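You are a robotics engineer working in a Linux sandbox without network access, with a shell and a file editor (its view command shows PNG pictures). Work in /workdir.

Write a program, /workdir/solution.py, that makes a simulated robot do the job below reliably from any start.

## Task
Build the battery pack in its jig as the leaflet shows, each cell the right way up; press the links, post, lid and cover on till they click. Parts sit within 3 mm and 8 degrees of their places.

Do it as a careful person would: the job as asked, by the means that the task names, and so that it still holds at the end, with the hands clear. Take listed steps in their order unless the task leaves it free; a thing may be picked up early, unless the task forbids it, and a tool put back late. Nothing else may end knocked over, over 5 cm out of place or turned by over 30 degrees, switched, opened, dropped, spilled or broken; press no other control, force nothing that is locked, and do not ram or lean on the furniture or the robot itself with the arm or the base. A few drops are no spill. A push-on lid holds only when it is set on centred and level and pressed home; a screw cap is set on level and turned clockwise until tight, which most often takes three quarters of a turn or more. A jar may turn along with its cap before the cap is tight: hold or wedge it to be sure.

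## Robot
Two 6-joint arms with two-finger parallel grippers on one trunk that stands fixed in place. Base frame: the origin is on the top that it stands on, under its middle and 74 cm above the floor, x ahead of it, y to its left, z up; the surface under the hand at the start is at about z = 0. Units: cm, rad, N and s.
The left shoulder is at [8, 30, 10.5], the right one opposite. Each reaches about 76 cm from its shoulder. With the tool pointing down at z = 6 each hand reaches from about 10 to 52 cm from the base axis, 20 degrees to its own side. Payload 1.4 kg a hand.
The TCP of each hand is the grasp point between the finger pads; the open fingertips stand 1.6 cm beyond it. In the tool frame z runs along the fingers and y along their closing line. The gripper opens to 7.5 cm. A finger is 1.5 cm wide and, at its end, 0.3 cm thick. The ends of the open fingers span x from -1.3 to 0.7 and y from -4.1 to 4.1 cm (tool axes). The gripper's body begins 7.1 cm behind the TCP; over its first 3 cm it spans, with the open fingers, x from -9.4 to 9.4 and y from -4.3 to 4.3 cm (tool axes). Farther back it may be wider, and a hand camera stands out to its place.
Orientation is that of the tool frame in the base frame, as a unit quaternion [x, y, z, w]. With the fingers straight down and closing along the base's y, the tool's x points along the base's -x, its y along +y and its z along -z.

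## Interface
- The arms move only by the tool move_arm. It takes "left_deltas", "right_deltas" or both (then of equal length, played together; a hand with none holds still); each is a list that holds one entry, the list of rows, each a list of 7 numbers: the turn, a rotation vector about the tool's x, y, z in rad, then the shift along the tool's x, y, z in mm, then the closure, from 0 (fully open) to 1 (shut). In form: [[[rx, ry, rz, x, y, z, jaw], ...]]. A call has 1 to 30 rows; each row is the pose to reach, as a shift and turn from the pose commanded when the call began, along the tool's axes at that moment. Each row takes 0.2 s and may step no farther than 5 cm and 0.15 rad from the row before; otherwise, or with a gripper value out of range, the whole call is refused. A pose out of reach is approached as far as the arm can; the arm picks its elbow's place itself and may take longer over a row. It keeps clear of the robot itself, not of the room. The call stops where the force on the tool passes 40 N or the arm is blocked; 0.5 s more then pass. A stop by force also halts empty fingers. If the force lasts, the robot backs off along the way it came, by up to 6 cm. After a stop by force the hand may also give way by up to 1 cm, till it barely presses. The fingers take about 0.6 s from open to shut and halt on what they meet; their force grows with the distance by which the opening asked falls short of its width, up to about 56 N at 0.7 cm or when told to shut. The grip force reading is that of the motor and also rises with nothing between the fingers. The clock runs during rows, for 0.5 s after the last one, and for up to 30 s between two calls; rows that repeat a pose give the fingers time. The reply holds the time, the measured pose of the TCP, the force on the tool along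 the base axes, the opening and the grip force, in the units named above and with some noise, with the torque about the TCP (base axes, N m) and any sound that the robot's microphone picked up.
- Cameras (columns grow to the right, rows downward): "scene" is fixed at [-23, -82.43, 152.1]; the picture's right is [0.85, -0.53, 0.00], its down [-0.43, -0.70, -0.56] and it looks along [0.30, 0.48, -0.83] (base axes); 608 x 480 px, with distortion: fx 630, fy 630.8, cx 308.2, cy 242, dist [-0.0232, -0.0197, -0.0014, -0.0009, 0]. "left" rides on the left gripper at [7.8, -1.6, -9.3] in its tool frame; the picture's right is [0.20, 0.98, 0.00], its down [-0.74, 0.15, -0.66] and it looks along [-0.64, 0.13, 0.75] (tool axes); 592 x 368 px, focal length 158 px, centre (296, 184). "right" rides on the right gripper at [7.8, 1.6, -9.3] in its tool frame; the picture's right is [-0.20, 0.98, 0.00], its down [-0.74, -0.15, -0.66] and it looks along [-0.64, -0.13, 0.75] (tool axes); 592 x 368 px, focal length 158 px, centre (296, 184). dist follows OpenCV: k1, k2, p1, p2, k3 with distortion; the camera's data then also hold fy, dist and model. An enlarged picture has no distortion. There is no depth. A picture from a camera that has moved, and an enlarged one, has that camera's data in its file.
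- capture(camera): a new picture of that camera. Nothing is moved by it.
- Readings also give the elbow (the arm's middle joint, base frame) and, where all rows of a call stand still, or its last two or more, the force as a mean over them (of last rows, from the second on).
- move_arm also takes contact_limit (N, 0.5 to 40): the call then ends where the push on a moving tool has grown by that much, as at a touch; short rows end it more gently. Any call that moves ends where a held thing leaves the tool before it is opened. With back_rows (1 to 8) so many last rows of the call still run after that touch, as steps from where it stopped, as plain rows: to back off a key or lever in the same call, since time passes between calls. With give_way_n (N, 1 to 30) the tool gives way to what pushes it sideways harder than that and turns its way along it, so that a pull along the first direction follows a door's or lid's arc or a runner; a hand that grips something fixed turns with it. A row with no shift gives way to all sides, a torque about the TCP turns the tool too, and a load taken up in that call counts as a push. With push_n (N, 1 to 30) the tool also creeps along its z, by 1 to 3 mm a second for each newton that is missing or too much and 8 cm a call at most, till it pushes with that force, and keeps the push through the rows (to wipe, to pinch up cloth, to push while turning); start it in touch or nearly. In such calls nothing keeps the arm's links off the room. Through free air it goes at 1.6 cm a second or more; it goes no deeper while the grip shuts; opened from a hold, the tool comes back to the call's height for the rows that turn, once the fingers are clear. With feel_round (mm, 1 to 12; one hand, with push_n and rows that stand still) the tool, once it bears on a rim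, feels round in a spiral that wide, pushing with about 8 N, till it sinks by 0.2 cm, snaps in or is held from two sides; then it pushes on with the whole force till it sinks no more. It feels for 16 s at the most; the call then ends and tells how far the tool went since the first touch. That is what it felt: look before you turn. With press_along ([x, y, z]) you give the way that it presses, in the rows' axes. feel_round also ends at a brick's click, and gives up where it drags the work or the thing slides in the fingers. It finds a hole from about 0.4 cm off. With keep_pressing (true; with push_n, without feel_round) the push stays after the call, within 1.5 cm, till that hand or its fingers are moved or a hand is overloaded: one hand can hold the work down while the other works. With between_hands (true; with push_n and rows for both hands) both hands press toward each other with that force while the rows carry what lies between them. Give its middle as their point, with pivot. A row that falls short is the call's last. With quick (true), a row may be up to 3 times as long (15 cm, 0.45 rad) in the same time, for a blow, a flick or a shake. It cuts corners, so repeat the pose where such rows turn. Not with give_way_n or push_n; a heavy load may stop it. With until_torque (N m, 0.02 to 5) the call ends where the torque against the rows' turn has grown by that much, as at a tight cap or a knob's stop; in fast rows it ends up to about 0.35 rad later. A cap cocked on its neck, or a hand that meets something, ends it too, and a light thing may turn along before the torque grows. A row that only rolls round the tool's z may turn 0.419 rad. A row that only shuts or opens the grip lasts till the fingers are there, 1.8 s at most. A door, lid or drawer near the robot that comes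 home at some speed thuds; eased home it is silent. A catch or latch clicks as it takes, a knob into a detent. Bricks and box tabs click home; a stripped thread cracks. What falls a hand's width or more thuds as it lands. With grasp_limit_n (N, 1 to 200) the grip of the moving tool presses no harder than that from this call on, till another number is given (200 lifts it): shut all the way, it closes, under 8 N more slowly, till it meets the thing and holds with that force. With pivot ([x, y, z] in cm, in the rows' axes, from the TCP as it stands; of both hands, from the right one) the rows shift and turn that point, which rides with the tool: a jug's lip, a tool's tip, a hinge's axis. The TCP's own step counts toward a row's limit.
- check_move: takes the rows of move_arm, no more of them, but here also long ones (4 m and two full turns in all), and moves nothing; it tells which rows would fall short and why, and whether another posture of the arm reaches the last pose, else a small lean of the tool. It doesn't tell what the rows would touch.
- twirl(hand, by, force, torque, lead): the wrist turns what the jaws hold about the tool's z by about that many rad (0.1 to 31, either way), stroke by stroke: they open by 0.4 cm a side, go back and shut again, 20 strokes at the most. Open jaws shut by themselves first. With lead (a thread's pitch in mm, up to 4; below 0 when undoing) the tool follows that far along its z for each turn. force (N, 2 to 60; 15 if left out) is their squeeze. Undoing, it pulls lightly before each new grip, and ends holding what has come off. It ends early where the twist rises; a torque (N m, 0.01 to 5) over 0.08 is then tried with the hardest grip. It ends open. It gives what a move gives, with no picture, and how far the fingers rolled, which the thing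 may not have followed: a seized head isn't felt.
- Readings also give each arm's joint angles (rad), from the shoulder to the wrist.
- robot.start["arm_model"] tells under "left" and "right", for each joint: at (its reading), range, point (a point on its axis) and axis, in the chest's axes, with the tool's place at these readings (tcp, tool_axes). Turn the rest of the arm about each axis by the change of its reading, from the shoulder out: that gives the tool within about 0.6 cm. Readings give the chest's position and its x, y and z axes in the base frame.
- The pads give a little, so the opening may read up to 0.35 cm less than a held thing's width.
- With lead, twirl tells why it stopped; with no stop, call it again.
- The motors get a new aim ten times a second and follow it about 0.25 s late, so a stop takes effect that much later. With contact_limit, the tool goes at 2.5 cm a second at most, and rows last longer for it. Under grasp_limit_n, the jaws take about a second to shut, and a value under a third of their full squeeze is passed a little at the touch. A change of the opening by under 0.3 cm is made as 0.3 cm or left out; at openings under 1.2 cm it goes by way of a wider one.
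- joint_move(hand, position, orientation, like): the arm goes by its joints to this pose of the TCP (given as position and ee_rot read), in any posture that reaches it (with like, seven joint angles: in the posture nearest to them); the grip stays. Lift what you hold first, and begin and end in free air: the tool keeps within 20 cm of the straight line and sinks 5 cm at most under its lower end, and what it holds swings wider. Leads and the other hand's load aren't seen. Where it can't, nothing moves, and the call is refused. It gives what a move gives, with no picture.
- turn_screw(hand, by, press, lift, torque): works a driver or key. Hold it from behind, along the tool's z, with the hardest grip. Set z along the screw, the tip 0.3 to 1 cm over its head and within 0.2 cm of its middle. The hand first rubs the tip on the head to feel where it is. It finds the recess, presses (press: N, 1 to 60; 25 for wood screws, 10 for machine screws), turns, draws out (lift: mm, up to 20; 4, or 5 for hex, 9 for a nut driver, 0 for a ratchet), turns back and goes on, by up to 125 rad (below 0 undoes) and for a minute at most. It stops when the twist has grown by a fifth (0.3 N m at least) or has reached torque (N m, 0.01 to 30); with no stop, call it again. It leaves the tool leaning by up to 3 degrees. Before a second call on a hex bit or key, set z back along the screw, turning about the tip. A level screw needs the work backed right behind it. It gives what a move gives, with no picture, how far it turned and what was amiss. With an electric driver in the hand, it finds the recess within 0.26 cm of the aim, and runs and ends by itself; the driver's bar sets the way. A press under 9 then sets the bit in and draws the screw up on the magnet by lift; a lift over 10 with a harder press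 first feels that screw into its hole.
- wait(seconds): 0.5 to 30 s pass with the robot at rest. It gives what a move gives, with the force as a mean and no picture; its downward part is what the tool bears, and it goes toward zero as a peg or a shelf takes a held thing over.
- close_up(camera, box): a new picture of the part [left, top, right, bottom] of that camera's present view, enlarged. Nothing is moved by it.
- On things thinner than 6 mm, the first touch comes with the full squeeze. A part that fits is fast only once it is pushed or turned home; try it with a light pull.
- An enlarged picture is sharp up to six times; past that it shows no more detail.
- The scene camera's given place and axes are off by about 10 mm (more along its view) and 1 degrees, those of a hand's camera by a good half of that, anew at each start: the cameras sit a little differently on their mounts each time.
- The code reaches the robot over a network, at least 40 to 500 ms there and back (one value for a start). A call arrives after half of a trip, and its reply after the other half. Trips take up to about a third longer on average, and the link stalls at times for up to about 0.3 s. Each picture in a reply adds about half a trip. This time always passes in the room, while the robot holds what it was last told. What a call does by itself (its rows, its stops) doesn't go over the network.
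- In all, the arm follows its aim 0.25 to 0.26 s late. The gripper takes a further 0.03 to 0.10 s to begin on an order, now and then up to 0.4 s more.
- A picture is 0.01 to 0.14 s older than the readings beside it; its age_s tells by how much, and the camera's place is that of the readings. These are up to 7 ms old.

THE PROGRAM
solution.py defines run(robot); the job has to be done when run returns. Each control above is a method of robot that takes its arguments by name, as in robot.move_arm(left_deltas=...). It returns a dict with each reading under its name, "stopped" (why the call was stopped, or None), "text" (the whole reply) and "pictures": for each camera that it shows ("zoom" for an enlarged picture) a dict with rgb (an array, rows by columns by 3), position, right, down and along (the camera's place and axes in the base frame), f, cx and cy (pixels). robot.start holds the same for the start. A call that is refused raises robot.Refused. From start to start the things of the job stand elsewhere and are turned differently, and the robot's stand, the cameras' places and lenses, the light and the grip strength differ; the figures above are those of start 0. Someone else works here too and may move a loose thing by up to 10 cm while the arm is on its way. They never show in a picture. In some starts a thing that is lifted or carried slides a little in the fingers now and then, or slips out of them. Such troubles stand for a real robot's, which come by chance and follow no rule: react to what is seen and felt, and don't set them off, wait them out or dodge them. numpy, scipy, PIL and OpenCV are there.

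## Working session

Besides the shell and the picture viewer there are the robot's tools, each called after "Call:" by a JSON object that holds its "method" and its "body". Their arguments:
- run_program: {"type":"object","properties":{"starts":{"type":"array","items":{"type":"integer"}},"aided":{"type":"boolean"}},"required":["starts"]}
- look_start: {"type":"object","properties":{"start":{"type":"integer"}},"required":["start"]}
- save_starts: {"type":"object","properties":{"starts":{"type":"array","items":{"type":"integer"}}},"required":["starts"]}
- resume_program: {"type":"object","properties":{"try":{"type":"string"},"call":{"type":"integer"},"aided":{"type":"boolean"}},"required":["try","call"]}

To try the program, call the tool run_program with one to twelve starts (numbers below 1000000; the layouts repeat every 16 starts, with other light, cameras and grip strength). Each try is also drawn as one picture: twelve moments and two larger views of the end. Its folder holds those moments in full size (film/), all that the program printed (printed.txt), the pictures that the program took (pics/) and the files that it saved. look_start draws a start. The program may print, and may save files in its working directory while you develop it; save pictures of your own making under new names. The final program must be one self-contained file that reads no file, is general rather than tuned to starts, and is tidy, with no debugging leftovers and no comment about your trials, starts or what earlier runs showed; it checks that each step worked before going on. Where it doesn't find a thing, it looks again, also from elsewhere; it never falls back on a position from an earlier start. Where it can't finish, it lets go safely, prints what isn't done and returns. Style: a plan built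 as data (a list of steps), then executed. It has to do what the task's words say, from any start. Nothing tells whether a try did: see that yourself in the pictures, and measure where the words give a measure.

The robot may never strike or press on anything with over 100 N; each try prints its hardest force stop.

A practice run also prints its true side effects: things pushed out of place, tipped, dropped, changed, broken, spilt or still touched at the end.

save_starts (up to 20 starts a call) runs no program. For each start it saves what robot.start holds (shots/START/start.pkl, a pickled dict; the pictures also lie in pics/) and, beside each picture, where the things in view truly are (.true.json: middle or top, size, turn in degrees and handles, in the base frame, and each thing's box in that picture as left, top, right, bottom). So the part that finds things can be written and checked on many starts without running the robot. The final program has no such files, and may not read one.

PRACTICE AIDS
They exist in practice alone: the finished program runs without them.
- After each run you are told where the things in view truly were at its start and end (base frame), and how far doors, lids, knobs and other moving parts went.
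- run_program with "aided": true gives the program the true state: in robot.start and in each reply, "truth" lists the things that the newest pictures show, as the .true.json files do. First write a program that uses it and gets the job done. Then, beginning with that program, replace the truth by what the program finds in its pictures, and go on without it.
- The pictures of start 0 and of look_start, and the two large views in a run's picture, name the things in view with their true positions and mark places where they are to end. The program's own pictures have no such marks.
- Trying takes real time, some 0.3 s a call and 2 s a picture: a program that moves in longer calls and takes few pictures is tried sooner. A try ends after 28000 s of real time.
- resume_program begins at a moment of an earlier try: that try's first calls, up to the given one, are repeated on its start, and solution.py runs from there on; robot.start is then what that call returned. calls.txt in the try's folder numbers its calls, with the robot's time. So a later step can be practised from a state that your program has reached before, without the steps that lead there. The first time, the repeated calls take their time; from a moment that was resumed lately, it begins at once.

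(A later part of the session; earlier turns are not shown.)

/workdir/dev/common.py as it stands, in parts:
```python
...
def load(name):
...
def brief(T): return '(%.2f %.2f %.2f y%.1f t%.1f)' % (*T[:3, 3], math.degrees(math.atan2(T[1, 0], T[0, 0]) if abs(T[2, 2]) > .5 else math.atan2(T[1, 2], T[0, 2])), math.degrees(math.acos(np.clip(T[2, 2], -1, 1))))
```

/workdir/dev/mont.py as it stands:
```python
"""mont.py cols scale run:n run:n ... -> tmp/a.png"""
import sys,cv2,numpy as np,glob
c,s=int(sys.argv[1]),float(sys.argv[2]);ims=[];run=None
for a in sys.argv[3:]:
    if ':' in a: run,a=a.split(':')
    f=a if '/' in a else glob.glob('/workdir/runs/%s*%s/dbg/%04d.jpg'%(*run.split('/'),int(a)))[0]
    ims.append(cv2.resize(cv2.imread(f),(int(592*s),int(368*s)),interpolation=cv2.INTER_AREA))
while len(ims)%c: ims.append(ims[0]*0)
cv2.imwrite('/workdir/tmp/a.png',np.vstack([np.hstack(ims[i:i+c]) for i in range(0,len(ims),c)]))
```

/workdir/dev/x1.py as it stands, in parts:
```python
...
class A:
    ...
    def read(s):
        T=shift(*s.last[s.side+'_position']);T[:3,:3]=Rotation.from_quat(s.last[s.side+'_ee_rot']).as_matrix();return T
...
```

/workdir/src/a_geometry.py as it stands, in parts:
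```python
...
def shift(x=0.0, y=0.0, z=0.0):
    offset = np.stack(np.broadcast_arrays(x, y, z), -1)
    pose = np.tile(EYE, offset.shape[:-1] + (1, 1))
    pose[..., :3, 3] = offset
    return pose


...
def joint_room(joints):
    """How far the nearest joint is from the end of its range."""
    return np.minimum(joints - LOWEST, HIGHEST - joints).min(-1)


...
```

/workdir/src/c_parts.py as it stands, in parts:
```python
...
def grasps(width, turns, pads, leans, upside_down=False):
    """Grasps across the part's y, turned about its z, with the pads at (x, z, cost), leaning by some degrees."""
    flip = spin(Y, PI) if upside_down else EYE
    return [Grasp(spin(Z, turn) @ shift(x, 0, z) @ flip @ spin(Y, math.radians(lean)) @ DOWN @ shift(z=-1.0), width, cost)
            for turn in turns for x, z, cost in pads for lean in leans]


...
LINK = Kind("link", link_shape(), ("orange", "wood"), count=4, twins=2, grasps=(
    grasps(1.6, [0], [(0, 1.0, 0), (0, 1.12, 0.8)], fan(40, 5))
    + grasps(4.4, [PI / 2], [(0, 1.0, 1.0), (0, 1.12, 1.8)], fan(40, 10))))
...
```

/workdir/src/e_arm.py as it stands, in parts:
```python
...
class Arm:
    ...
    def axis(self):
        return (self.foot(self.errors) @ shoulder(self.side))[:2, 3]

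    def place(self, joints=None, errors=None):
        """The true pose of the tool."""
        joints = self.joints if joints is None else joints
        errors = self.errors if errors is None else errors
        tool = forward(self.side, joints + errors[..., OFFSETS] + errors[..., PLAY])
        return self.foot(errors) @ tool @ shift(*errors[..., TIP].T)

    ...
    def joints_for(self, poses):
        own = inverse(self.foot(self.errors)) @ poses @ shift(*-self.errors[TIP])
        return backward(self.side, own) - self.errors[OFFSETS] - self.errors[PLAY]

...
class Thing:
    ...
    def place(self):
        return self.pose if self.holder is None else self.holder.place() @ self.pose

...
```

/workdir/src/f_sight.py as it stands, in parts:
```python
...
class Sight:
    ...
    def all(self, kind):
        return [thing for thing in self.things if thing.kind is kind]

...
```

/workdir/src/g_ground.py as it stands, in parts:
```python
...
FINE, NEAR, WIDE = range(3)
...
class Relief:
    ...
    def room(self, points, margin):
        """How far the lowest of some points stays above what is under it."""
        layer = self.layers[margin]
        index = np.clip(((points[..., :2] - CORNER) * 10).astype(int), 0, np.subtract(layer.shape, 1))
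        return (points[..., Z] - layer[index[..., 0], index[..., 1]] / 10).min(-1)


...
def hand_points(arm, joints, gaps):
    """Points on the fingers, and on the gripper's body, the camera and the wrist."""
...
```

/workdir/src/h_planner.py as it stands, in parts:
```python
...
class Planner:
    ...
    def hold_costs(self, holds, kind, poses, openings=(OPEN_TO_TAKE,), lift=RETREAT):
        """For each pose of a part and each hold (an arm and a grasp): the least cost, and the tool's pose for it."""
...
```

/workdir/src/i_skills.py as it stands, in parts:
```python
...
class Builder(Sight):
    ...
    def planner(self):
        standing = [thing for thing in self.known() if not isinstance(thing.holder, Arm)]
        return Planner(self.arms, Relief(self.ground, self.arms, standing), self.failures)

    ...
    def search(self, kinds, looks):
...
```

View /workdir/tmp/a.png

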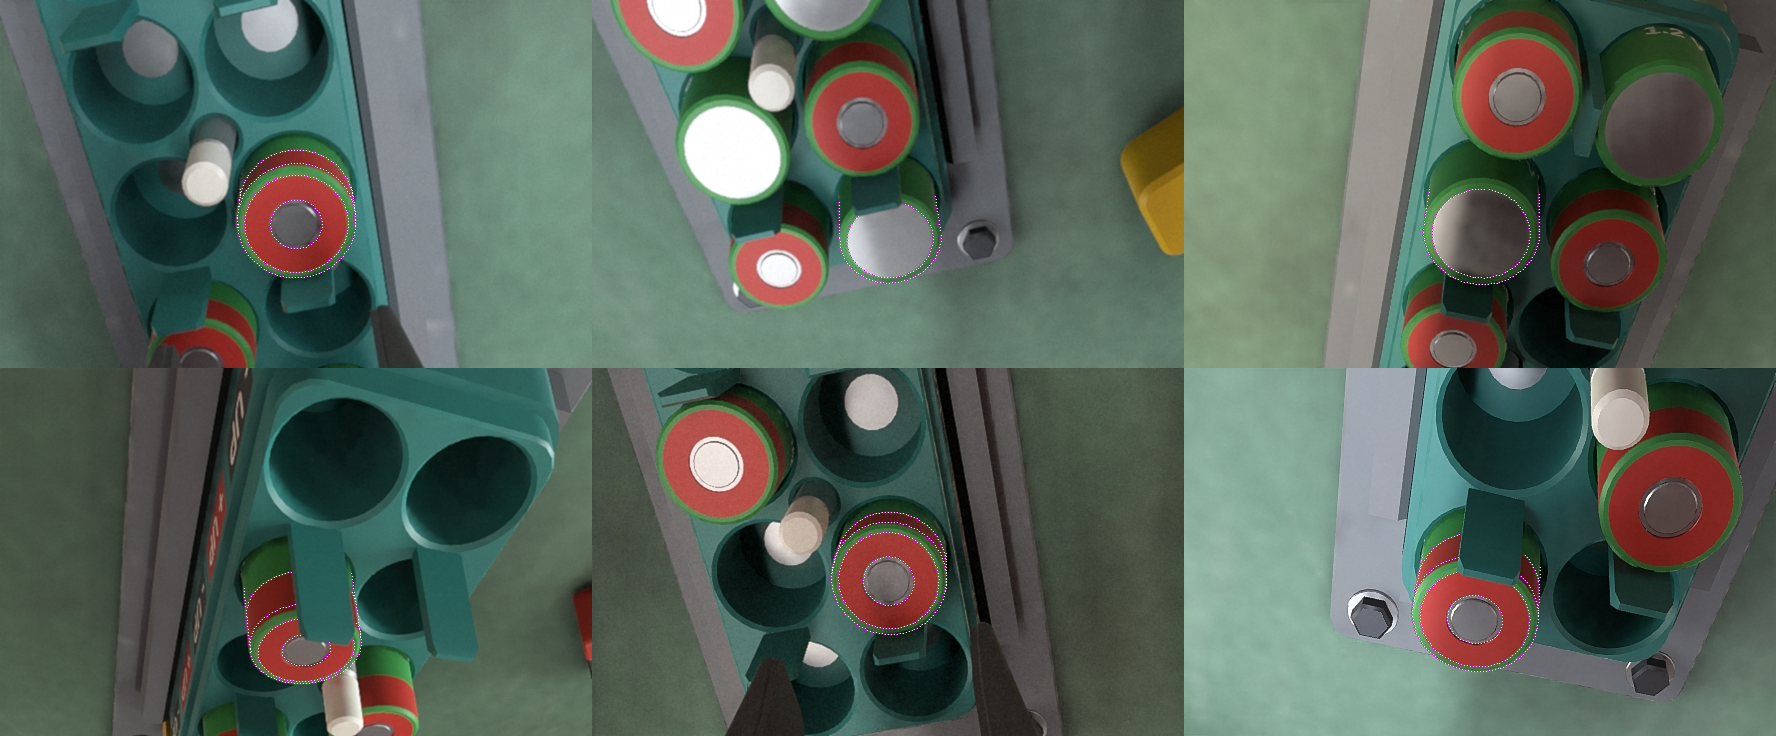

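```bash
cd /workdir && cat > tmp/t1.py <<'E'
exec(open('/workdir/dev/common.py').read())
for r in ('55','60'):
    w=load('runs/027_start%s/state_hopeless.pkl'%r);print(r,[a.axis() for a in w.arms])
    for t in w.things:
        if t.pose is None or t.holder is None or t.holder in w.arms: print('  ',t.kind.name,None if t.pose is None else brief(t.place()),'held' if t.holder else '')
E
python3 tmp/t1.py; grep -A12 "ACCOMPLISH base" runs/027_start55/out.txt | cut -c1-150; grep -A12 "ACCOMPLISH link 3" runs/027_start60/out.txt | cut -c1-150
```

```text
55 [array([ 8.705, 31.842]), array([  5.116, -27.735])]
   jig (28.22 2.07 -0.01 y-85.2 t0.1) 
   rack (30.97 27.40 -0.04 y94.9 t0.0) 
   lid (48.25 -30.48 -0.01 y141.0 t0.0) 
   sensor stand (44.42 -11.62 -0.01 y94.6 t0.0) 
   cover (34.97 -37.07 0.00 y42.7 t0.0) 
   link (11.24 -12.10 0.01 y173.9 t0.1) 
   link (10.61 0.16 -0.00 y74.9 t0.0) 
   link (28.83 -12.52 -0.00 y108.3 t0.1) 
   link (31.62 -24.41 -0.00 y14.2 t0.1) 
   post (17.97 -29.05 0.99 y-63.6 t90.1) 
   cell (8.06 19.58 0.01 y-41.8 t0.1) 
   cell (15.68 31.65 -0.00 y-21.4 t0.0) 
   cell (34.23 19.00 4.60 y-162.3 t180.0) 
   cell (28.55 22.72 4.61 y-172.2 t180.0) 
   cell (28.19 26.88 4.60 y-178.5 t180.0) 
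   cell (33.54 27.69 0.30 y-11.1 t0.1) 
   cell (33.16 31.46 4.58 y168.5 t180.0) 
   cell (32.78 36.00 4.58 y-171.3 t179.9) 
   cell (26.78 11.59 0.02 y-3.1 t0.0) 
   cell (42.02 21.34 0.00 y14.8 t0.0) 
   sensor (11.23 2.71 0.40 y-105.1 t90.0) 
60 [array([ 4.621, 29.685]), array([  5.218, -30.532])]
   jig (33.16 -33.62 -0.01 y-79.8 t0.2) 
   rack (33.58 -8.05 -0.07 y100.4 t0.2) 
   lid (42.23 -65.24 -0.01 y-87.1 t0.0) 
   sensor stand (50.50 -45.61 -0.01 y100.5 t0.1) 
   cover (43.57 -39.68 -0.00 y125.1 t0.0) 
   link (59.82 -56.18 0.00 y-47.4 t0.1) 
   post (32.49 -59.37 1.00 y70.4 t90.0) 
ACCOMPLISH base into the jig ============================== cpu 6.7/44
HOPELESS no arm can bring the sensor to its place
RECOVER 1
  P l t163.1 n1 [28.47  3.68  9.58] off [-0.85 -1.04  0.56] c F [ 0. -1.  1.] g6.22 
  P l t164.2 n1 [28.64  3.52 12.74] off [ 1.7  -1.63  1.64] w F [ 3. -2.  1.] g6.22 
  P r t165.4 n1 [ 21.87 -39.98  16.36] off [-0.47  0.65 -1.26] c F [ 0. -0.  0.] g0.00 
RECOVER 2
  P l t166.5 n1 [28.66  3.46 12.81] off [ 0.26 -0.54  0.66] c F [-0. -1.  1.] g6.22 
  P r t167.6 n1 [ 21.93 -39.91  16.35] off [ 0.63  0.73 -0.09] c F [ 0. -0.  1.] g0.00 
  P l t176.0 n31 [27.48 41.95 16.91] off [ 0.04  0.57 -2.93] c F [ 1. -1.  0.] g6.22 
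END real 196 cpu 51
ACCOMPLISH link 3 ============================== cpu 6.4/202
HOPELESS no arm can bring the link to its place
RECOVER 5
  P l t902.3 n1 [24.26 40.68 16.59] off [ 0.59 -1.31  1.05] c F [-1.  0. -1.] g0.00 
  P r t903.1 n1 [ 35.26 -37.04  12.97] off [ 1.39 -0.15  0.75] c F [ 0. -0.  2.] g2.23 
RECOVER 6
  P l t904.0 n1 [24.25 40.65 16.62] off [-0.1  -0.29  0.33] c F [-0.  1.  0.] g0.00 
  P r t904.8 n1 [ 35.27 -37.07  12.97] off [ 0.11 -0.29  0.01] c F [-0.  0. -0.] g2.23 
  P r t908.4 n14 [ 24.78 -42.17  17.09] off [0.84 1.36 1.59] w F [-0.  0. -1.] g2.23 
END real 975 cpu 209
```

View /workdir/runs/027_start55/film.png

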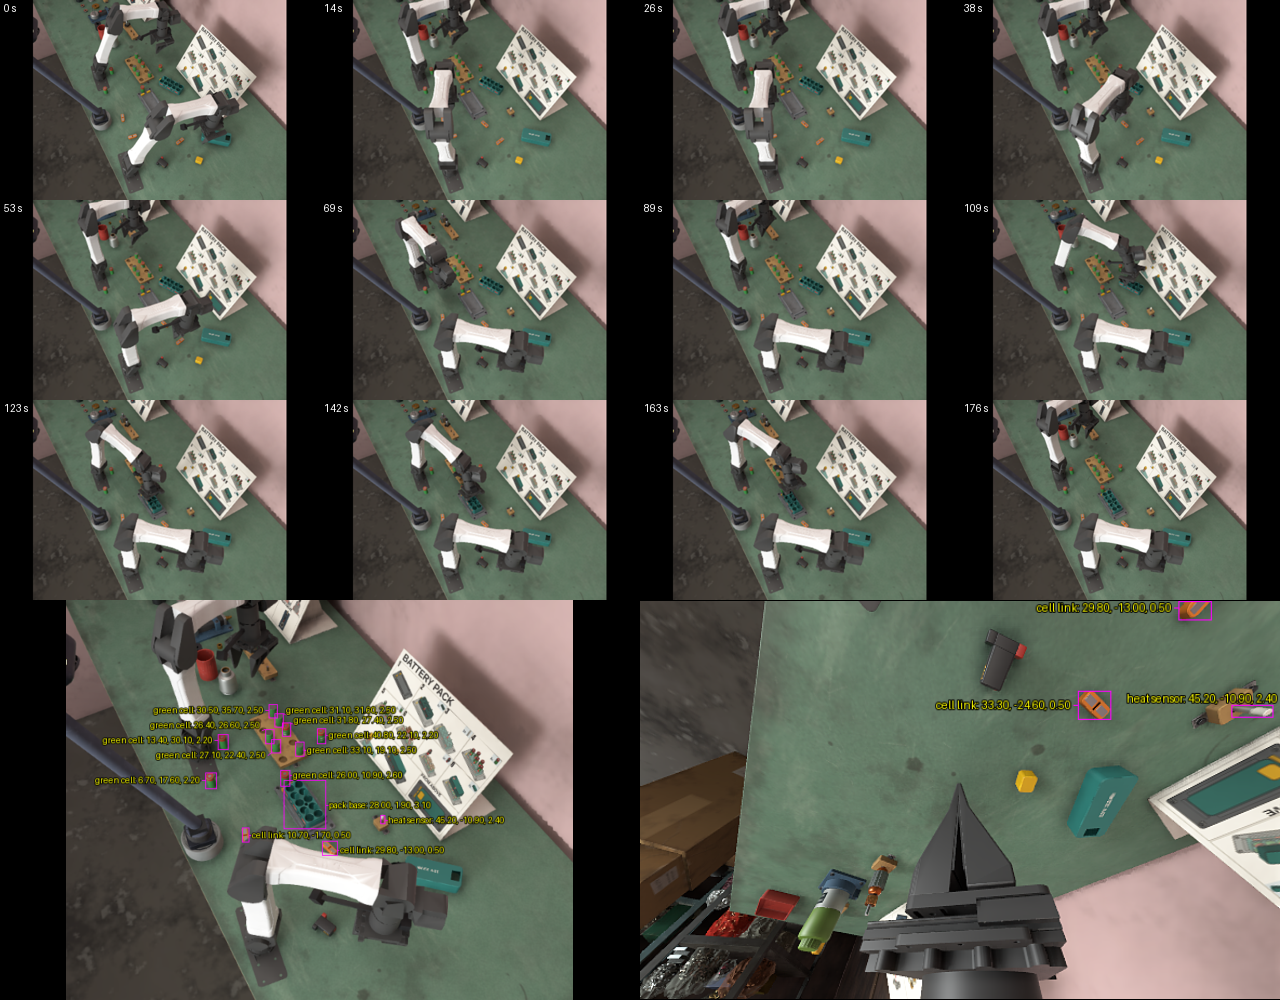

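```bash
cd /workdir && grep " sensor e" runs/027_start55/out.txt | cut -c1-120; cat > tmp/t1.py <<'E'
exec(open('/workdir/dev/common.py').read())
w=load('runs/027_start60/state_hopeless.pkl');p=w.planner()
t=[t for t in w.all(LINK) if t.loose][0];holds=[(a,g) for a in w.arms[1:] for g in LINK.grasps]
c,tools=p.hold_costs(holds,LINK,t.place()[None]);print(c)
arm=w.arms[1]
for g in LINK.grasps[:17:2]:
  for tw in LINK.twins:
    T=t.place()@tw@g.pose;j=arm.joints_for(np.array([T,shift(z=3)@T]))
    if joint_room(j).min()>-.1:
        f,b=hand_points(arm,j[:1],3.1);print(np.degrees(np.arccos(-T[2,2])).round(),j[0],joint_room(j),p.relief.room(f,FINE),p.relief.room(b,NEAR))
im=cv2.applyColorMap(p.relief.layers[0],cv2.COLORMAP_JET)[::-1,::-1];cv2.imwrite('tmp/a.png',cv2.resize(im,None,fx=.5,fy=.5))
E
python3 tmp/t1.py
```

```text
  M 15 r sensor e0.69 p0.47 OK (11.28 3.04 0.40 y-105.6 t90.0) step [-0.16  0.   -0.   -0.    0.22 -0.22]
  M 16 r sensor e0.68 p0.34 OK (10.08 -1.27 0.39 y74.3 t90.0) step [ 0.31  0.   -0.01  0.12 -0.08  0.12]
  M 17 r sensor e0.33 p0.15 -- (10.71 0.06 0.02 y-12.3 t0.1) step [-0.01  0.05 -0.16  0.32  2.61  0.17]
[[inf inf inf inf inf inf inf inf inf inf inf inf inf inf inf inf inf inf inf inf inf inf inf inf inf inf inf inf inf inf inf inf inf inf inf inf inf inf inf inf inf inf inf inf inf inf inf inf inf
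  inf inf inf]]
40.0 [-0.414  0.95   0.97   0.604 -0.254 -0.36 ] [0.52  0.415] [0.123] [-2.991]
```

```bash
cd /workdir && cat >> tmp/t1.py <<'E'
for lean in (20,25,30,35,40,45,50):
  g=grasps(1.6,[0],[(0,1.0,0)],[lean,-lean])
  for gg in g:
   for tw in LINK.twins:
    T=t.place()@tw@gg.pose;j=arm.joints_for(np.array([T,shift(z=3)@T]))
    if abs(j[0,5])<1.5 and j[0,3]<1.4:
        f,b=hand_points(arm,j[:1],3.1);r=p.relief.room(b[0][:,None],NEAR);print(lean,j[0],joint_room(j),p.relief.room(f,FINE),r.min(),b[0][r.argmin()],r.argmin(),b[0][:,2].min())
E
python3 tmp/t1.py | tail -7
```

```text
20 [-0.458  1.288  0.252  1.31  -0.108 -0.39 ] [-0.198 -0.198] [-1.137] 5.702954126196133 [ 48.508 -46.536   7.103] 70 6.197554864742141
25 [-0.448  1.285  0.252  1.231 -0.144 -0.388] [-0.198 -0.198] [-1.244] 4.307811791104742 [ 48.392 -45.322   5.708] 76 5.707306723416735
30 [-0.437  1.286  0.252  1.149 -0.18  -0.382] [-0.198 -0.198] [-0.054] -2.340642326963618 [ 59.51  -49.552   6.659] 34 5.1062757616689325
35 [-0.426  1.073  0.699  0.834 -0.217 -0.373] [0.249 0.043] [0.136] -2.540263325053666 [ 59.831 -49.47    6.46 ] 34 4.104677454997566
40 [-0.414  0.95   0.97   0.604 -0.254 -0.36 ] [0.52  0.415] [0.123] -2.9907157046184114 [ 59.522 -49.133   6.009] 34 2.8701613147692817
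45 [-0.403  0.871  1.162  0.408 -0.29  -0.344] [0.712 0.634] [0.116] -2.264150037084061 [ 60.061 -49.72    6.736] 29 1.6214120178837867
50 [-0.391  0.815  1.317  0.224 -0.325 -0.324] [0.867 0.804] [0.117] -2.68605083116962 [ 59.735 -49.364   6.314] 29 0.3679333005058545
```

View /workdir/tmp/a.png

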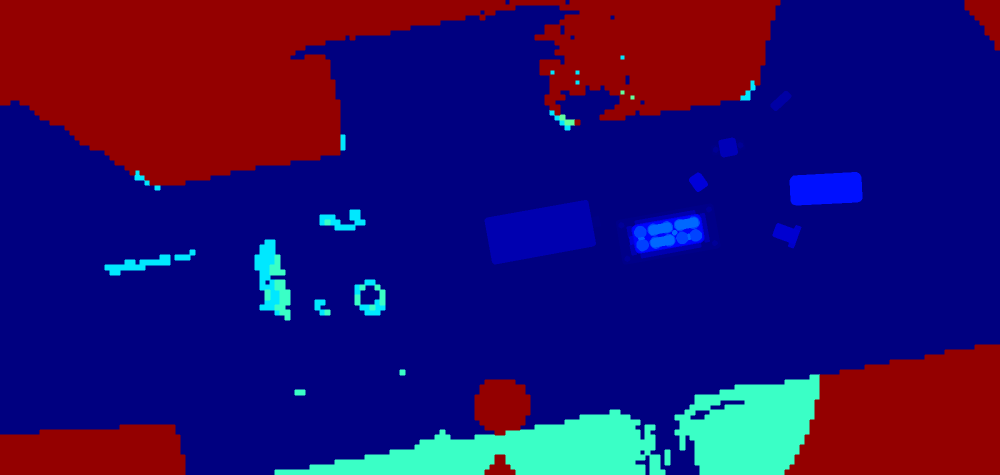

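```bash
cd /workdir && python3 - <<'E'
L=open('runs/027_start62/out.txt').read().split('\n')
for i,l in enumerate(L):
    if l.startswith('TEXT'):
        for x in L[i-6:i]+L[i+1:i+(22 if i<200 else 42)]: print(x[:140])
        print('.......')
E
grep -n "green cell" runs/027_start62/truth.txt | wc -l
```

```text
  P l t131.0 n1 [40.89  1.19  2.61] off [-0.74  1.31 -2.23] w F [-3.  2. -0.] g7.14 
  P l t132.2 n1 [41.03  1.    2.82] off [ 0.66 -0.61 -0.07] w F [-2.  2. -2.] g7.14 
  P l t134.1 n1 [41.08  0.96  2.86] off [-0.6   2.34 -6.66] c F [ 1. -1.  2.] g5.54 
  P l t136.1 n5 [41.12  0.86  5.85] off [ 0.41 -0.96 -0.11] w F [-1.  2. -2.] g5.54 
  M 99 l base e0.92 p0.79 OK (41.46 4.68 2.84 y-95.3 t0.2) step [-0.22  0.01  0.48  0.11 -0.45  0.19]
NEXT_MOVE left base (41.46 4.68 2.84 y-95.3 t0.2) w5.6 tool [28.64 -7.13  3.19] tilt 10 (28.07 -3.27 0.19 y-81.4 t0.0) drop 0.00 final True 
  P l t139.2 n11 [39.32 -0.55 11.4 ] off [106.75  65.86  64.56] w F [ 0. -1. -0.] g0.00 stopped in row 4 (left hand): the held thing left th
RECOVER 1
  P l t140.4 n1 [39.34 -0.53 11.37] off [ 0.2  0.2 -0.3] c F [-0.  0.  0.] g0.00 
  P r t141.6 n1 [ 24.57 -40.81  16.88] off [0.2 0.5 0. ] c F [-2.  1. -2.] g0.00 
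  P l t151.3 n37 [35.19  5.98 13.71] off [ 0.82 -1.59 -3.6 ] c F [ 2. -1.  1.] g0.00 
  M 100 l rack e0.99 p0.72 OK (29.37 22.16 -0.10 y98.6 t0.3) step [-0.24  0.09  0.03 -0.68 -1.4  -0.52]
  M 101 l cell e0.84 p0.80 OK (27.86 13.34 0.33 y15.6 t0.1) step [-0.07  0.04 -0.03  0.14 -3.69  0.39]
  M 102 l base e0.93 p0.81 OK (39.65 1.80 -0.26 y-92.9 t0.2) step [ 0.14  0.16  0.67  1.54  0.26 -0.98]
  M 103 l base e0.81 p0.77 OK (39.65 1.80 -0.25 y87.1 t0.2) step [-0.13 -0.18  0.32  0.3   0.42 -0.93]
  M 104 l base e0.92 p0.81 OK (39.65 1.80 -0.26 y-92.9 t0.2) step [ 0.16  0.15 -5.57 -3.48  6.72 -0.99]
VIEW missing  cpu 2.2/52
NEXT_MOVE left base (39.65 1.78 -0.17 y-92.9 t0.1) w5.6 tool [39.65  1.95  2.81] tilt 10  drop 0.00 final False cpu 0.0/52
  P l t165.2 n37 [39.64  1.7   9.82] off [-0.34  0.67  3.93] c F [-0.  0.  0.] g0.00 
  P l t166.8 n1 [39.65  1.66  9.78] off [-0.17  1.83  3.5 ] c F [-2.  1. -1.] g7.14 
  M 105 l jig e0.88 p0.85 OK (27.95 -3.37 0.01 y-81.5 t0.2) step [-0.11 -0.15 -0.08  0.92 -1.35  0.22]
  M 106 l sensor stand e0.94 p0.44 OK (45.13 -15.93 -0.02 y98.4 t0.0) step [ 0.01  0.    0.07  0.22 -0.43 -0.06]
  M 107 l link e1.00 p0.72 OK (38.03 -8.27 -0.02 y134.2 t0.1) step [ 0.13  0.01 -0.04 -0.11 -0.03 -0.08]
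VIEW missing  cpu 1.7/55
  M 108 l base e0.80 p0.79 OK (39.74 1.77 -0.15 y-93.1 t0.1) step [ 0.03 -0.03 -0.21  0.05  0.89  0.23]
  M 109 l base e0.66 p0.75 OK (39.73 1.77 -0.15 y86.9 t0.0) step [ 0.    0.05  0.48  4.23 -1.59  0.08]
  M 110 l base e0.66 p0.75 OK (39.73 1.77 -0.15 y86.9 t0.0) step [-0.    0.04 -3.89 -8.21  1.67  0.09]
.......
  P l t439.1 n2 [31.59 22.43  7.61] off [-1.83 -0.16 -1.79] w F [-1.  0.  0.] g3.71 
  P l t441.3 n4 [31.83 22.46  4.72] off [ 0.52  0.15 -0.6 ] w F [ 0. -0.  1.] g3.71 
  P l t442.7 n1 [31.74 22.46  4.52] off [ 1.3  -1.04  2.46] c F [1. 0. 2.] g2.11 
  P l t444.7 n5 [31.6  22.51  7.59] off [-1.34  0.53  0.61] w F [ 0.  0. -2.] g2.11 
  M 156 l cell e0.80 p0.81 OK (31.72 22.62 3.10 y58.1 t0.5) step [-0.48 -0.22 -0.   -0.73 -0.31 -0.7 ]
NEXT_MOVE left cell (31.72 22.62 3.10 y58.1 t0.5) w2.2 tool [29.7  -5.63  6.47] tilt 12 (29.74 -5.77 0.53 y-81.5 t0.2) drop 1.45 final True 
  P l t448.8 n40 [31.98 21.5  14.1 ] off [ 24.95 271.99  27.47] c F [ 1.  0. -0.] g0.00 stopped in row 6 (left hand): the held thing left th
RECOVER 2
  P l t450.0 n1 [31.97 21.5  14.1 ] off [-0.1  0.  -0. ] c F [0. 1. 0.] g0.00 
  P r t451.2 n1 [ 24.22 -41.14  17.15] off [-0.99  0.01 -0.01] c F [-1.  1. -0.] g1.34 
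  P l t455.4 n15 [28.01 29.13 16.96] off [-0.62  0.3   1.39] w F [ 0. -1. -2.] g0.00 
  M 157 l rack e0.92 p0.84 OK (29.13 22.26 -0.14 y98.7 t0.1) step [ 0.15 -0.11  0.07  0.68  0.95 -0.44]
  M 158 l cell e0.83 p0.71 OK (35.01 29.87 0.03 y-33.2 t0.2) step [-0.03 -0.18 -0.    0.4  -0.15  0.33]
  M 159 l cell e0.24 p-0.20 -- (32.67 31.06 1.11 y-21.8 t90.0) step [ 1.4  -0.02  0.01 -0.12 -2.51  4.24]
VIEW missing  cpu 1.5/85
NEXT_MOVE left cell (35.02 29.87 0.00 y-33.2 t0.1) w2.2 tool [35.01 29.67  4.68] tilt 12  drop 0.00 final False cpu 0.3/85
  P l t464.6 n24 [34.98 29.65 11.42] off [-0.25 -0.15 -2.56] w F [-0. -1.  1.] g0.00 
  P l t465.9 n1 [35.03 29.72 11.4 ] off [ 0.82 -1.16  3.89] c F [-1. -0. -0.] g3.71 
  M 160 l rack e0.92 p0.90 OK (29.29 22.26 -0.17 y98.7 t0.2) step [-0.08 -0.04  0.07  0.41 -0.67 -0.76]
  M 161 l cell e0.83 p0.80 OK (35.16 29.80 -0.07 y-33.2 t0.2) step [ 0.14  0.22  0.    1.55  0.12 -0.76]
VIEW missing  cpu 1.2/86
  M 162 l cell e0.84 p0.83 OK (35.17 29.80 -0.05 y-33.2 t0.2) step [ 0.09  0.11  0.02 -0.11  0.2  -0.41]
  P l t471.1 n2 [35.18 29.54  7.41] off [ 0.23 -0.25 -2.59] w F [1. 1. 3.] g3.71 
  P l t473.2 n4 [35.1  29.63  4.77] off [-0.55  0.69  1.07] w F [ 0. -1.  1.] g3.71 
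  P l t474.6 n1 [35.06 29.61  4.66] off [ 1.59 -0.38  4.31] c F [0. 0. 1.] g2.11 
  P l t476.6 n5 [34.98 29.62  7.69] off [-0.8   0.06  0.21] w F [ 2.  1. -2.] g2.11 
  M 163 l cell e0.80 p0.77 OK (35.01 29.82 2.82 y86.9 t0.2) step [-0.09 -0.04 -0.03  0.1  -0.09 -1.59]
NEXT_MOVE left cell (35.01 29.82 2.83 y86.9 t0.2) w2.2 tool [29.7  -5.59  6.81] tilt 12 (29.74 -5.77 0.53 y-81.5 t0.2) drop 1.45 final True 
  P l t489.6 n47 [29.58 -5.62 10.93] off [ 0.98  0.46 -7.65] c F [ 3. -6.  2.] g2.11 
  M 164 l base e0.84 p0.58 OK (28.05 -3.41 0.24 y-81.6 t0.4) step [ 0.03 -0.2  -0.14  1.2  -0.24  0.2 ]
  M 165 l cell e0.83 p0.72 OK (29.65 -5.64 6.03 y-81.5 t0.8) step [-0.09  0.02 -0.03  0.01 -0.08 -0.06]
  P l t492.8 n1 [29.75 -5.49 10.93] off [0.52 1.14 0.93] w F [-0. -1. -1.] g2.11 
  P l t493.9 n1 [29.63 -5.58 10.64] off [-0.67  0.2  -1.99] w F [ 2. -4.  1.] g2.11 
  P l t495.2 n1 [29.73 -5.57 10.94] off [0.32 0.34 1.03] w F [-4.  5. -4.] g2.11 
  P l t497.0 n4 [29.67 -5.73 10.54] off [-0.28 -1.27  3.92] w F [ 2. -4.  3.] g2.11 
  P l t498.8 n4 [29.8  -5.64 10.44] off [ 1.02 -0.38  7.03] w F [-0.  0.  3.] g2.11 
  P l t503.4 n18 [29.66 -5.7  10.42] off [-0.39 -0.93 10.83] c F [ 1. -0.  3.] g2.11 
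  P l t508.0 n18 [29.72 -5.68 10.43] off [ 0.21 -0.74 11.1 ] c F [-1.  3.  1.] g2.11 
  P l t512.5 n18 [29.73 -5.72 10.43] off [ 0.31 -1.14 11.01] c F [-2.  1.  2.] g2.11 
  P l t517.1 n18 [29.71 -5.76 10.45] off [ 0.11 -1.54 11.18] c F [ 1. -2.  4.] g2.11 
  P l t521.7 n18 [29.83 -5.86 10.45] off [ 1.3  -2.54 10.98] c F [-0.  0.  2.] g2.11 
  P l t522.8 n1 [29.74 -5.51 11.04] off [ 0.42  0.92 -3.04] w F [-4.  6. -3.] g2.11 
RECOVER 3
  P l t524.0 n1 [29.75 -5.67 11.08] off [ 0.1  -1.6   0.46] c F [ 2. -2.  0.] g2.11 
  P r t525.2 n1 [ 24.24 -41.24  17.18] off [ 0.3 -1.   0.3] c F [ 1. -0.  0.] g1.34 
NEXT_MOVE left cell (29.79 -5.86 6.25 y-81.4 t0.3) w2.2 tool [29.62 -5.64  7.17] tilt 12 (29.74 -5.78 0.53 y-81.5 t0.2) drop 1.80 final True
  P l t528.6 n10 [29.53 -5.76 11.39] off [-0.85 -1.23  0.5 ] w F [ 3. -6.  1.] g2.11 
.......
188
```

```bash
cd /workdir && python3 - <<'E'
import re
prev=None
for i,l in enumerate(open('runs/027_start62/truth.txt')):
    if not 112<=i<=128: continue
    c=[x.split('cell ')[1] for x in l.strip().split('|') if 'green cell' in x]
    print(i,[x for x in c if float(x.split(',')[1])>8])
E
cat runs/027_start62/printed.txt | head -5; grep -n "448\.\|449\.\|450\.\|444\." runs/027_start62/calls.txt; ls runs/027_start62/film
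```

```text
112 ['[15.1, 21.4, 5.1] y-58.0 t0', '[26.4, 21.6, 2.5] y-81.0 t180', '[27.1, 17.4, 2.5] y-81.0 t180', '[30.5, 30.7, 2.5] y-81.0 t180', '[31.1, 26.6, 2.5] y-81.0 t180', '[33.1, 14.1, 2.5] y-81.0 t180']
113 ['[26.4, 21.6, 2.5] y-81.0 t180', '[27.1, 17.4, 2.5] y-81.0 t180', '[30.5, 30.7, 2.5] y-81.0 t180', '[31.1, 26.6, 2.5] y-81.0 t180', '[33.1, 14.1, 2.5] y-81.0 t180']
114 ['[26.4, 21.6, 2.5] y-81.0 t180', '[27.1, 17.4, 2.5] y-81.0 t180', '[30.5, 30.7, 2.5] y-81.0 t180', '[31.1, 26.6, 2.5] y-81.0 t180', '[33.1, 14.1, 2.5] y-81.0 t180']
115 ['[26.4, 21.6, 2.5] y-81.0 t180', '[27.1, 17.4, 2.5] y-81.0 t180', '[30.5, 30.7, 2.5] y-81.0 t180', '[31.1, 26.6, 2.5] y-81.0 t180', '[33.1, 14.1, 2.5] y-81.0 t180']
116 ['[26.4, 21.6, 2.5] y-81.0 t180', '[27.1, 17.4, 2.5] y-81.0 t180', '[30.5, 30.7, 2.5] y-81.0 t180', '[31.1, 26.6, 2.5] y-81.0 t180', '[33.1, 14.1, 2.5] y-81.0 t180']
117 ['[26.4, 21.6, 2.5] y-81.0 t180', '[27.1, 17.4, 2.5] y-81.0 t180', '[30.5, 30.7, 2.5] y-81.0 t180', '[31.1, 26.6, 2.5] y-81.0 t180', '[33.1, 14.1, 2.5] y-81.0 t180']
118 ['[26.4, 21.6, 2.5] y-81.0 t180', '[27.1, 17.4, 2.5] y-81.0 t180', '[30.5, 30.7, 2.5] y-81.0 t180', '[31.1, 26.6, 2.5] y-81.0 t180', '[33.1, 14.1, 2.5] y-81.0 t180']
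119 ['[26.4, 21.6, 2.5] y-81.0 t180', '[27.1, 17.4, 2.5] y-81.0 t180', '[30.5, 30.7, 2.5] y-81.0 t180', '[31.1, 26.6, 2.5] y-81.0 t180', '[33.1, 14.1, 2.5] y-81.0 t180']
120 ['[26.4, 21.6, 2.5] y-81.0 t180', '[27.1, 17.4, 2.5] y-81.0 t180', '[30.5, 30.7, 2.5] y-81.0 t180', '[31.1, 26.6, 2.5] y-81.0 t180', '[33.1, 14.1, 2.5] y-81.0 t180']
121 ['[26.4, 21.6, 2.5] y-81.0 t180', '[27.1, 17.4, 2.5] y-81.0 t180', '[30.5, 30.7, 2.5] y-81.0 t180', '[31.1, 26.6, 2.5] y-81.0 t180', '[33.1, 14.1, 2.5] y-81.0 t180']
122 ['[26.4, 21.6, 2.5] y-81.0 t180', '[27.1, 17.4, 2.5] y-81.0 t180', '[30.5, 30.7, 2.5] y-81.0 t180', '[31.1, 26.6, 2.5] y-81.0 t180', '[33.1, 14.1, 2.5] y-81.0 t180']
123 ['[26.4, 21.6, 2.5] y-81.0 t180', '[27.1, 17.4, 2.5] y-81.0 t180', '[30.5, 30.7, 2.5] y-81.0 t180', '[31.1, 26.6, 2.5] y-81.0 t180', '[33.0, 14.2, 5.5] y-81.0 t180']
124 ['[26.4, 21.6, 2.5] y-81.0 t180', '[27.1, 17.4, 2.5] y-81.0 t180', '[30.5, 30.7, 2.5] y-81.0 t180', '[31.1, 26.6, 2.5] y-81.0 t180']
125 ['[26.4, 21.6, 2.5] y-81.0 t180', '[27.1, 17.4, 2.5] y-81.0 t180', '[30.5, 30.7, 2.5] y-81.0 t180', '[31.1, 26.6, 2.5] y-81.0 t180']
126 ['[26.4, 21.6, 2.5] y-81.0 t180', '[27.1, 17.4, 2.5] y-81.0 t180', '[30.5, 30.7, 2.5] y-81.0 t180', '[31.1, 26.6, 2.5] y-81.0 t180']
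127 ['[26.4, 21.6, 2.5] y-81.0 t180', '[27.1, 17.4, 2.5] y-81.0 t180', '[30.5, 30.7, 2.5] y-81.0 t180', '[31.1, 26.6, 2.5] y-81.0 t180']
128 ['[26.4, 21.6, 2.5] y-81.0 t180', '[27.1, 17.4, 2.5] y-81.0 t180', '[30.5, 30.7, 2.5] y-81.0 t180', '[31.1, 26.6, 2.5] y-81.0 t180']
base into the jig: stopped in row 4 (left hand): the held thing left the tool; the commanded pose is now the measured one
plus-up cell 4: stopped in row 6 (left hand): the held thing left the tool; the commanded pose is now the measured one
plus-up cell 4: the cell does not go home
minus-up cell 3: the cell does not sit right
minus-up cell 3: the cell does not go home
233:233 444.7 s move_arm
235:235 448.8 s move_arm
236:236 450.0 s move_arm
00_0s.png
01_39s.png
02_96s.png
03_149s.png
04_250s.png
05_352s.png
06_550s.png
07_759s.png
08_935s.png
09_1097s.png
10_1352s.png
11_1525s.png
```

```bash
cd /workdir && python3 - <<'E'
prev=None
for i,l in enumerate(open('runs/027_start62/truth.txt')):
    c=[x.split('cell ')[1] for x in l.strip().split('|') if 'green cell' in x]
    c=[x for x in c if float(x.split(',')[1])>20 and float(x.split(',')[0][1:])>31.3 and float(x.split(',')[0][1:])<39]
    if c!=prev and i>80: print(i,c)
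    prev=c
E
python3 dev/mont.py 2 1 027/62:156 157 158 159
```

```text
97 ['[31.6, 22.5, 5.5] y-81.0 t1']
98 ['[35.0, 29.7, 2.2] y-81.0 t0']
103 ['[34.9, 29.7, 5.1] y-81.0 t0']
104 []
```

View /workdir/tmp/a.png

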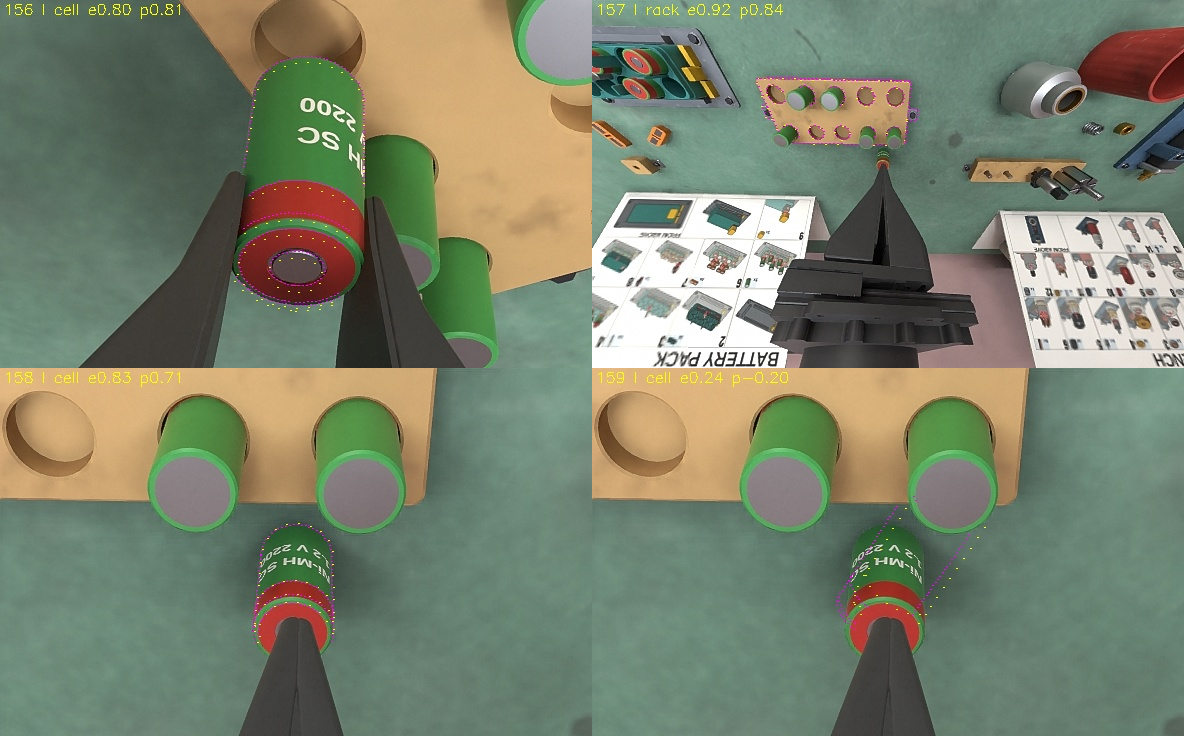

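```bash
cd /workdir && cat > dev/ins.py <<'E'
import sys,re
for d in sys.argv[1:]:
    L=open(d+'/out.txt').read().split('\n');out=[];cur=None
    for l in L:
        if l.startswith('NEXT_MOVE') or l.startswith('RECOVER') or l.startswith('ACCOMPLISH'):
            if cur: out.append('%s%s:%s%s'%(cur[0],cur[1],','.join(cur[2]),'!' if l.startswith('RECOVER') else ''))
            cur=None
            if 'final True' in l: w=l.split();cur=[w[1][0],w[2][:2],[],float(re.search(r'tool \[ *\S+ +\S+ +([\d.]+)',l).group(1))-float(re.search(r'drop ([\d.]+)',l).group(1))]
        m=re.match(r'  P . t[\d.]+ n(\d+) \[ *\S+ +\S+ +([\d.]+) *\]',l)
        if cur and m and m.group(1) in('18','19') and ' c F' in l: cur[2].append('%.1f'%(float(m.group(2))-cur[3]))
    print(d[-7:],' '.join(out[:34]))
E
python3 dev/ins.py runs/027_start{49,51,56,60,62}
```

```text
start49 lba: rse: lce: lce: lce: lce: rce: lce: lce: lce: lce:5.2,5.2,5.2,5.2,5.2! lce: lce: rli: lli: rli: rli: rpo:0.2 rli: rco:
start51 lba:0.5,-0.0 rse: lce: lce: lce: rce: lce: lce:2.8,2.8,2.8,2.8,2.8! lce:5.3,4.3 lce: lce:! lce:4.5,4.4,4.4,4.4,4.5! lce:4.5,4.5,4.5,4.5,4.5! lce:4.4,4.4,4.4,4.4,4.4! rce:4.4,4.3,4.3,4.3! rce:4.4,4.4,4.4,4.4,4.4! rce:5.1,5.2,5.2,5.2,5.1! lce:4.6,4.5,4.5,4.6,4.5! lce:4.4,4.4,4.4,4.4,4.4!
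start56 rba: rse: rce: rce: rce: rce: rce: rce:2.8,2.8,2.8,2.8,2.8! rce: rce:! rce:4.4,4.4,4.4,4.4,4.4! rce:4.4,4.4,4.4,4.4,4.4! rce:4.5,4.5,4.6,4.6,4.6! rce:5.3,5.3,4.6,4.5,4.5,4.5,4.5,4.5! rce:4.8,4.8,4.8,4.8,4.8! rce:4.6,4.6,4.6,4.6,4.6! rce:4.5,4.6,4.6,4.6,4.6! rce:4.6,4.6,4.6,4.6,4.6! rce:4.6,4.6,4.6,4.6,4.6! rce:4.6,4.6,4.6,4.6,4.6! rce:4.6,4.6,4.6,4.6,4.6! rce:4.6,4.6,4.6,4.6,4.6! rce:5.4,5.4,4.9,4.6,4.6,4.6,4.6,4.6! rce:4.6,4.6,4.6,4.6,4.6! rce:4.6,4.6,4.6,4.6,4.6! rce:4.6,4.6,4.6,4.6,4.6! rce:4.6,4.6,4.6,4.6,4.6! rce:4.6,4.6,4.6,4.6,4.6!
start60 rba:0.1 rse: rce: rce: rce: rce: rce: rce: rce: rce:2.9,2.8,2.8,2.8,2.8! rce: rce:5.2,5.2,5.2,5.2,5.2! rce: rce:2.7,2.7,1.4 rli: rli: rli:
start62 lba:! lba: rse: lce: lce: lce: lce:! lce:5.1,5.1,5.1,5.1,5.1! lce:1.3 lce: lce: lce: lce:! rce:4.4,4.4,4.4,4.4,4.4! rce:4.4,4.4,4.4,4.4,4.4! rce:4.4,4.4,4.4,4.4,4.4! rce:4.4,4.4,4.4,4.4,4.4! lce:4.5,4.5,4.5,4.5,4.5! lce:4.5,4.5,4.5,4.5! lce:4.5,4.5,4.5,4.5,4.5! lce:4.5,4.5,4.5,4.5,4.5! lce:4.5,4.5,4.6,4.5,4.6! lce:4.7,4.7,4.7,4.7,4.7! rce:4.3,4.3,4.3,4.3,4.4! rce:4.3,4.3,4.3,4.3,4.3!
```

```bash
cd /workdir && grep -h TEXT runs/027_start49/out.txt | sed 's/.*right_elbow//' | cut -c1-700; grep -n -B9 -A3 TEXT runs/027_start49/out.txt | grep -v TEXT | cut -c1-150; grep -h -B4 "TROUBLE\|RECOVER" runs/027_start60/out.txt | head -24 | cut -c1-140
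```

```text
: [11.19, -7.6, 26.6] / right hand out of reach, approached as far as the arm can: row 2 (row 2: the arm would meet the other arm; short by 1.0 cm and 0.0 rad) / right joints allow a turn about the tool's z of: [0.0, -0.349] / chest position: [-0.0, 0.01, 10.49] / chest axes: [[1.0, 0.0, 0.0], [0.0, 1.0, 0.0], [0.0, 0.0, 1.0]]
: [9.6, -11.9, 31.19] / right hand out of reach, approached as far as the arm can: row 11 (row 11: the arm would meet the other arm; short by 0.1 cm and 0.052 rad) / right joints allow a turn about the tool's z of: [0.0, -0.524] / chest position: [-0.0, 0.01, 10.49] / chest axes: [[1.0, 0.0, 0.0], [0.0, 1.0, 0.0], [0.0, 0.0, 1.0]]
: [3.2, -36.01, 35.49] / right hand out of reach, approached as far as the arm can: row 1 (row 1: the arm would meet the robot's body; short by 0.3 cm and 0.0 rad) / right joints allow a turn about the tool's z of: [1.047, -3.316] / chest position: [-0.0, 0.01, 10.49] / chest axes: [[1.0, 0.0, 0.0], [0.0, 1.0, 0.0], [0.0, 0.0, 1.0]]
305-  P r t373.0 n42 [10.5  24.77 12.09] off [ 1.3  -1.11  8.56] c F [-0. -4. -1.] g1.39 
306-  P r t374.1 n1 [10.42 24.79 12.  ] off [ 1.16 -1.5   5.22] c F [-2. -3. -1.] g3.68 
307-  M 132 r cell e0.70 p0.85 OK (10.16 25.46 0.22 y5.1 t0.7) step [ 0.55  0.48 -0.   -1.27  3.3   2.26]
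308-  M 133 r cell e0.81 p0.45 OK (22.16 26.72 4.66 y175.3 t179.8) step [-0.19  0.14 -0.05  2.28  1.61 -0.57]
309-VIEW missing  cpu 1.2/77
310-  M 134 r cell e0.70 p0.84 OK (10.30 25.29 -0.01 y5.1 t0.5) step [ 0.22  0.29  0.01 -0.02  0.05 -0.04]
311-  P r t378.6 n2 [10.65 24.62  7.24] off [-0.32 -1.67 -2.59] w F [-0. -1.  2.] g3.68 
312-  P r t379.9 n4 [10.57 24.62  7.22] off [-1.03 -1.74 27.19] w F [-0. -0. -0.] g3.68 stopped in row 1 (right hand): TOUCH's line, as far along as t
313-  P r t381.1 n4 [10.67 24.64  6.43] off [-0.11 -1.52 19.31] w F [-0. -1. -0.] g3.68 stopped in row 2 (right hand): TOUCH's line, as far along as t
315-  P r t382.3 n2 [10.54 24.82  6.33] off [-1.38  0.29 18.34] w F [2. 4. 1.] g3.68 
316-RECOVER 1
317-  P l t383.3 n1 [18.93 42.27 17.13] off [ 0.46 -0.28 -0.53] c F [-2. -1.  0.] g2.81 
318-  P r t384.5 n1 [10.54 24.81  6.33] off [ 0.01 -0.1   0.  ] c F [2. 5. 1.] g3.68 
319-  P r t385.5 n1 [10.69 24.9   9.93] off [1.52 0.91 6.02] w F [-2. -5. -1.] g3.68 
320-NEXT_MOVE right cell (10.32 25.28 -0.01 y5.1 t0.3) w2.2 tool [10.4  24.53  4.36] tilt 48  drop 0.00 final False cpu 0.2/78
321-  P r t386.7 n1 [10.69 24.91  9.96] off [-1.52  0.32  7.82] c F [-1. -3.  0.] g3.68 
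323-  P r t389.8 n18 [10.16 24.   20.94] off [-2.43 -5.32 95.82] w F [2. 6. 3.] g3.68 
324-RECOVER 2
325-  P l t390.9 n1 [18.98 42.27 17.1 ] off [ 0.43 -0.07 -0.3 ] c F [-2.  0. -2.] g2.81 
--
710-  M 223 r post e0.05 p0.56 -- (7.26 -18.74 1.00 y68.3 t90.0) step [ 0.11  0.   -0.   -0.01  0.3   0.05]
711-  M 224 r post e0.15 p0.55 -- (6.60 -17.71 -0.00 y-62.0 t0.0) step [ 0.01 -0.03 -1.88 -0.56  0.11 -0.02]
712-VIEW missing  cpu 2.2/158
713-NEXT_MOVE right post (9.62 -16.89 1.00 y-162.5 t90.0) w2.6 tool [  6.55 -17.86   2.24] tilt 10  drop 0.00 final False cpu 8.5/167
714-  P r t939.0 n1 [  6.55 -17.88   9.34] off [ 0.03 -0.26  1.01] w F [-1.  0. -1.] g4.12 
715-VIEW missing  cpu 0.5/168
716-  M 225 r post e0.62 p0.76 OK (9.64 -16.84 1.00 y-162.5 t90.0) step [ 0.01  0.02  0.07 -0.    0.36 -0.31]
717-  M 226 r post e0.08 p0.51 -- (7.53 -18.39 1.00 y67.3 t90.0) step [ 2.24  0.02  0.01 -0.02  0.15  0.81]
718-  M 227 r post e0.09 p0.61 -- (7.70 -17.83 0.00 y72.0 t0.0) step [-0.01 -0.01 -0.22 -1.55  0.61  0.01]
720-  P r t942.7 n2 [  6.51 -17.72   7.59] off [-0.49  0.84 23.49] w F [-0.  0.  1.] g4.12 
721-RECOVER 4
722-  P l t943.7 n1 [18.78 42.09 17.06] off [-1.42 -0.85 -0.27] c F [-2.  0. -0.] g2.23 
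  P r t222.4 n5 [ 50.19 -45.63   7.54] off [ 0.65 -0.8  -1.29] w F [-2.  1. -1.] g0.68 
  M 187 r sensor e0.52 p-0.16 -- (50.70 -45.65 3.18 y-0.1 t0.3) step [-0.11  0.35  0.    0.94 -0.05 -0.14]
  M 188 r sensor e0.56 p-0.13 -- (50.70 -45.65 3.16 y-0.1 t4.2) step [ 0.22  4.31  0.    0.89 -0.04 -0.39]
  M 189 r sensor e0.40 p0.33 -- (51.47 -45.65 5.46 y-0.1 t12.2) step [ 0.03 12.29  0.    8.72 -0.04 22.64]
RECOVER 1
--
  P r t259.8 n5 [ 24.18 -22.95   7.8 ] off [-0.95 -1.   -0.58] w F [ 0. -1. -1.] g2.10 
  M 197 r cell e0.60 p0.62 -- (24.06 -22.76 2.85 y127.4 t0.3) step [ 0.56 -0.01 -0.01  1.17  0.44 -1.45]
  M 198 r cell e0.59 p0.45 -- (24.06 -22.76 2.84 y127.4 t0.4) step [ 0.46  0.05  0.    1.15  0.35 -1.47]
  M 199 r cell e0.61 p0.54 -- (24.06 -22.74 2.82 y127.4 t0.5) step [ 0.39  0.12 -0.    1.29  0.3  -1.71]
RECOVER 2
--
  P r t615.5 n18 [ 34.74 -33.51   7.96] off [ 2.35 -1.39 11.02] c F [-0.  0.  5.] g2.10 
  P r t619.7 n18 [ 34.73 -33.51   7.96] off [ 2.25 -1.39 10.92] c F [-1.  1.  5.] g2.10 
  P r t623.9 n18 [ 34.74 -33.52   7.96] off [ 2.35 -1.49 11.  ] c F [-0.  1.  5.] g2.10 
  P r t625.5 n5 [ 34.62 -33.48  10.94] off [ 1.13 -1.13 -0.42] w F [-3. -0. -1.] g2.10 
RECOVER 3
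--
  P r t686.1 n18 [ 32.32 -36.71  10.52] off [ 0.02 -0.91 10.86] c F [-1.  0.  7.] g2.10 
  P r t690.3 n18 [ 32.33 -36.73  10.52] off [ 0.11 -1.11 10.99] c F [-1. -1.  7.] g2.10 
  P r t694.5 n18 [ 32.36 -36.69  10.52] off [ 0.43 -0.68 11.04] c F [-0.  0.  7.] g2.10 
  P r t695.4 n1 [ 32.35 -36.71  11.18] off [ 0.34 -0.88 -1.56] w F [-3.  2. -2.] g2.10 
RECOVER 4
--
```

```bash
cd /workdir && python3 dev/mont.py 2 1 027/60:187 197 027/49:246 027/55:15
```

```text
(no output)
```

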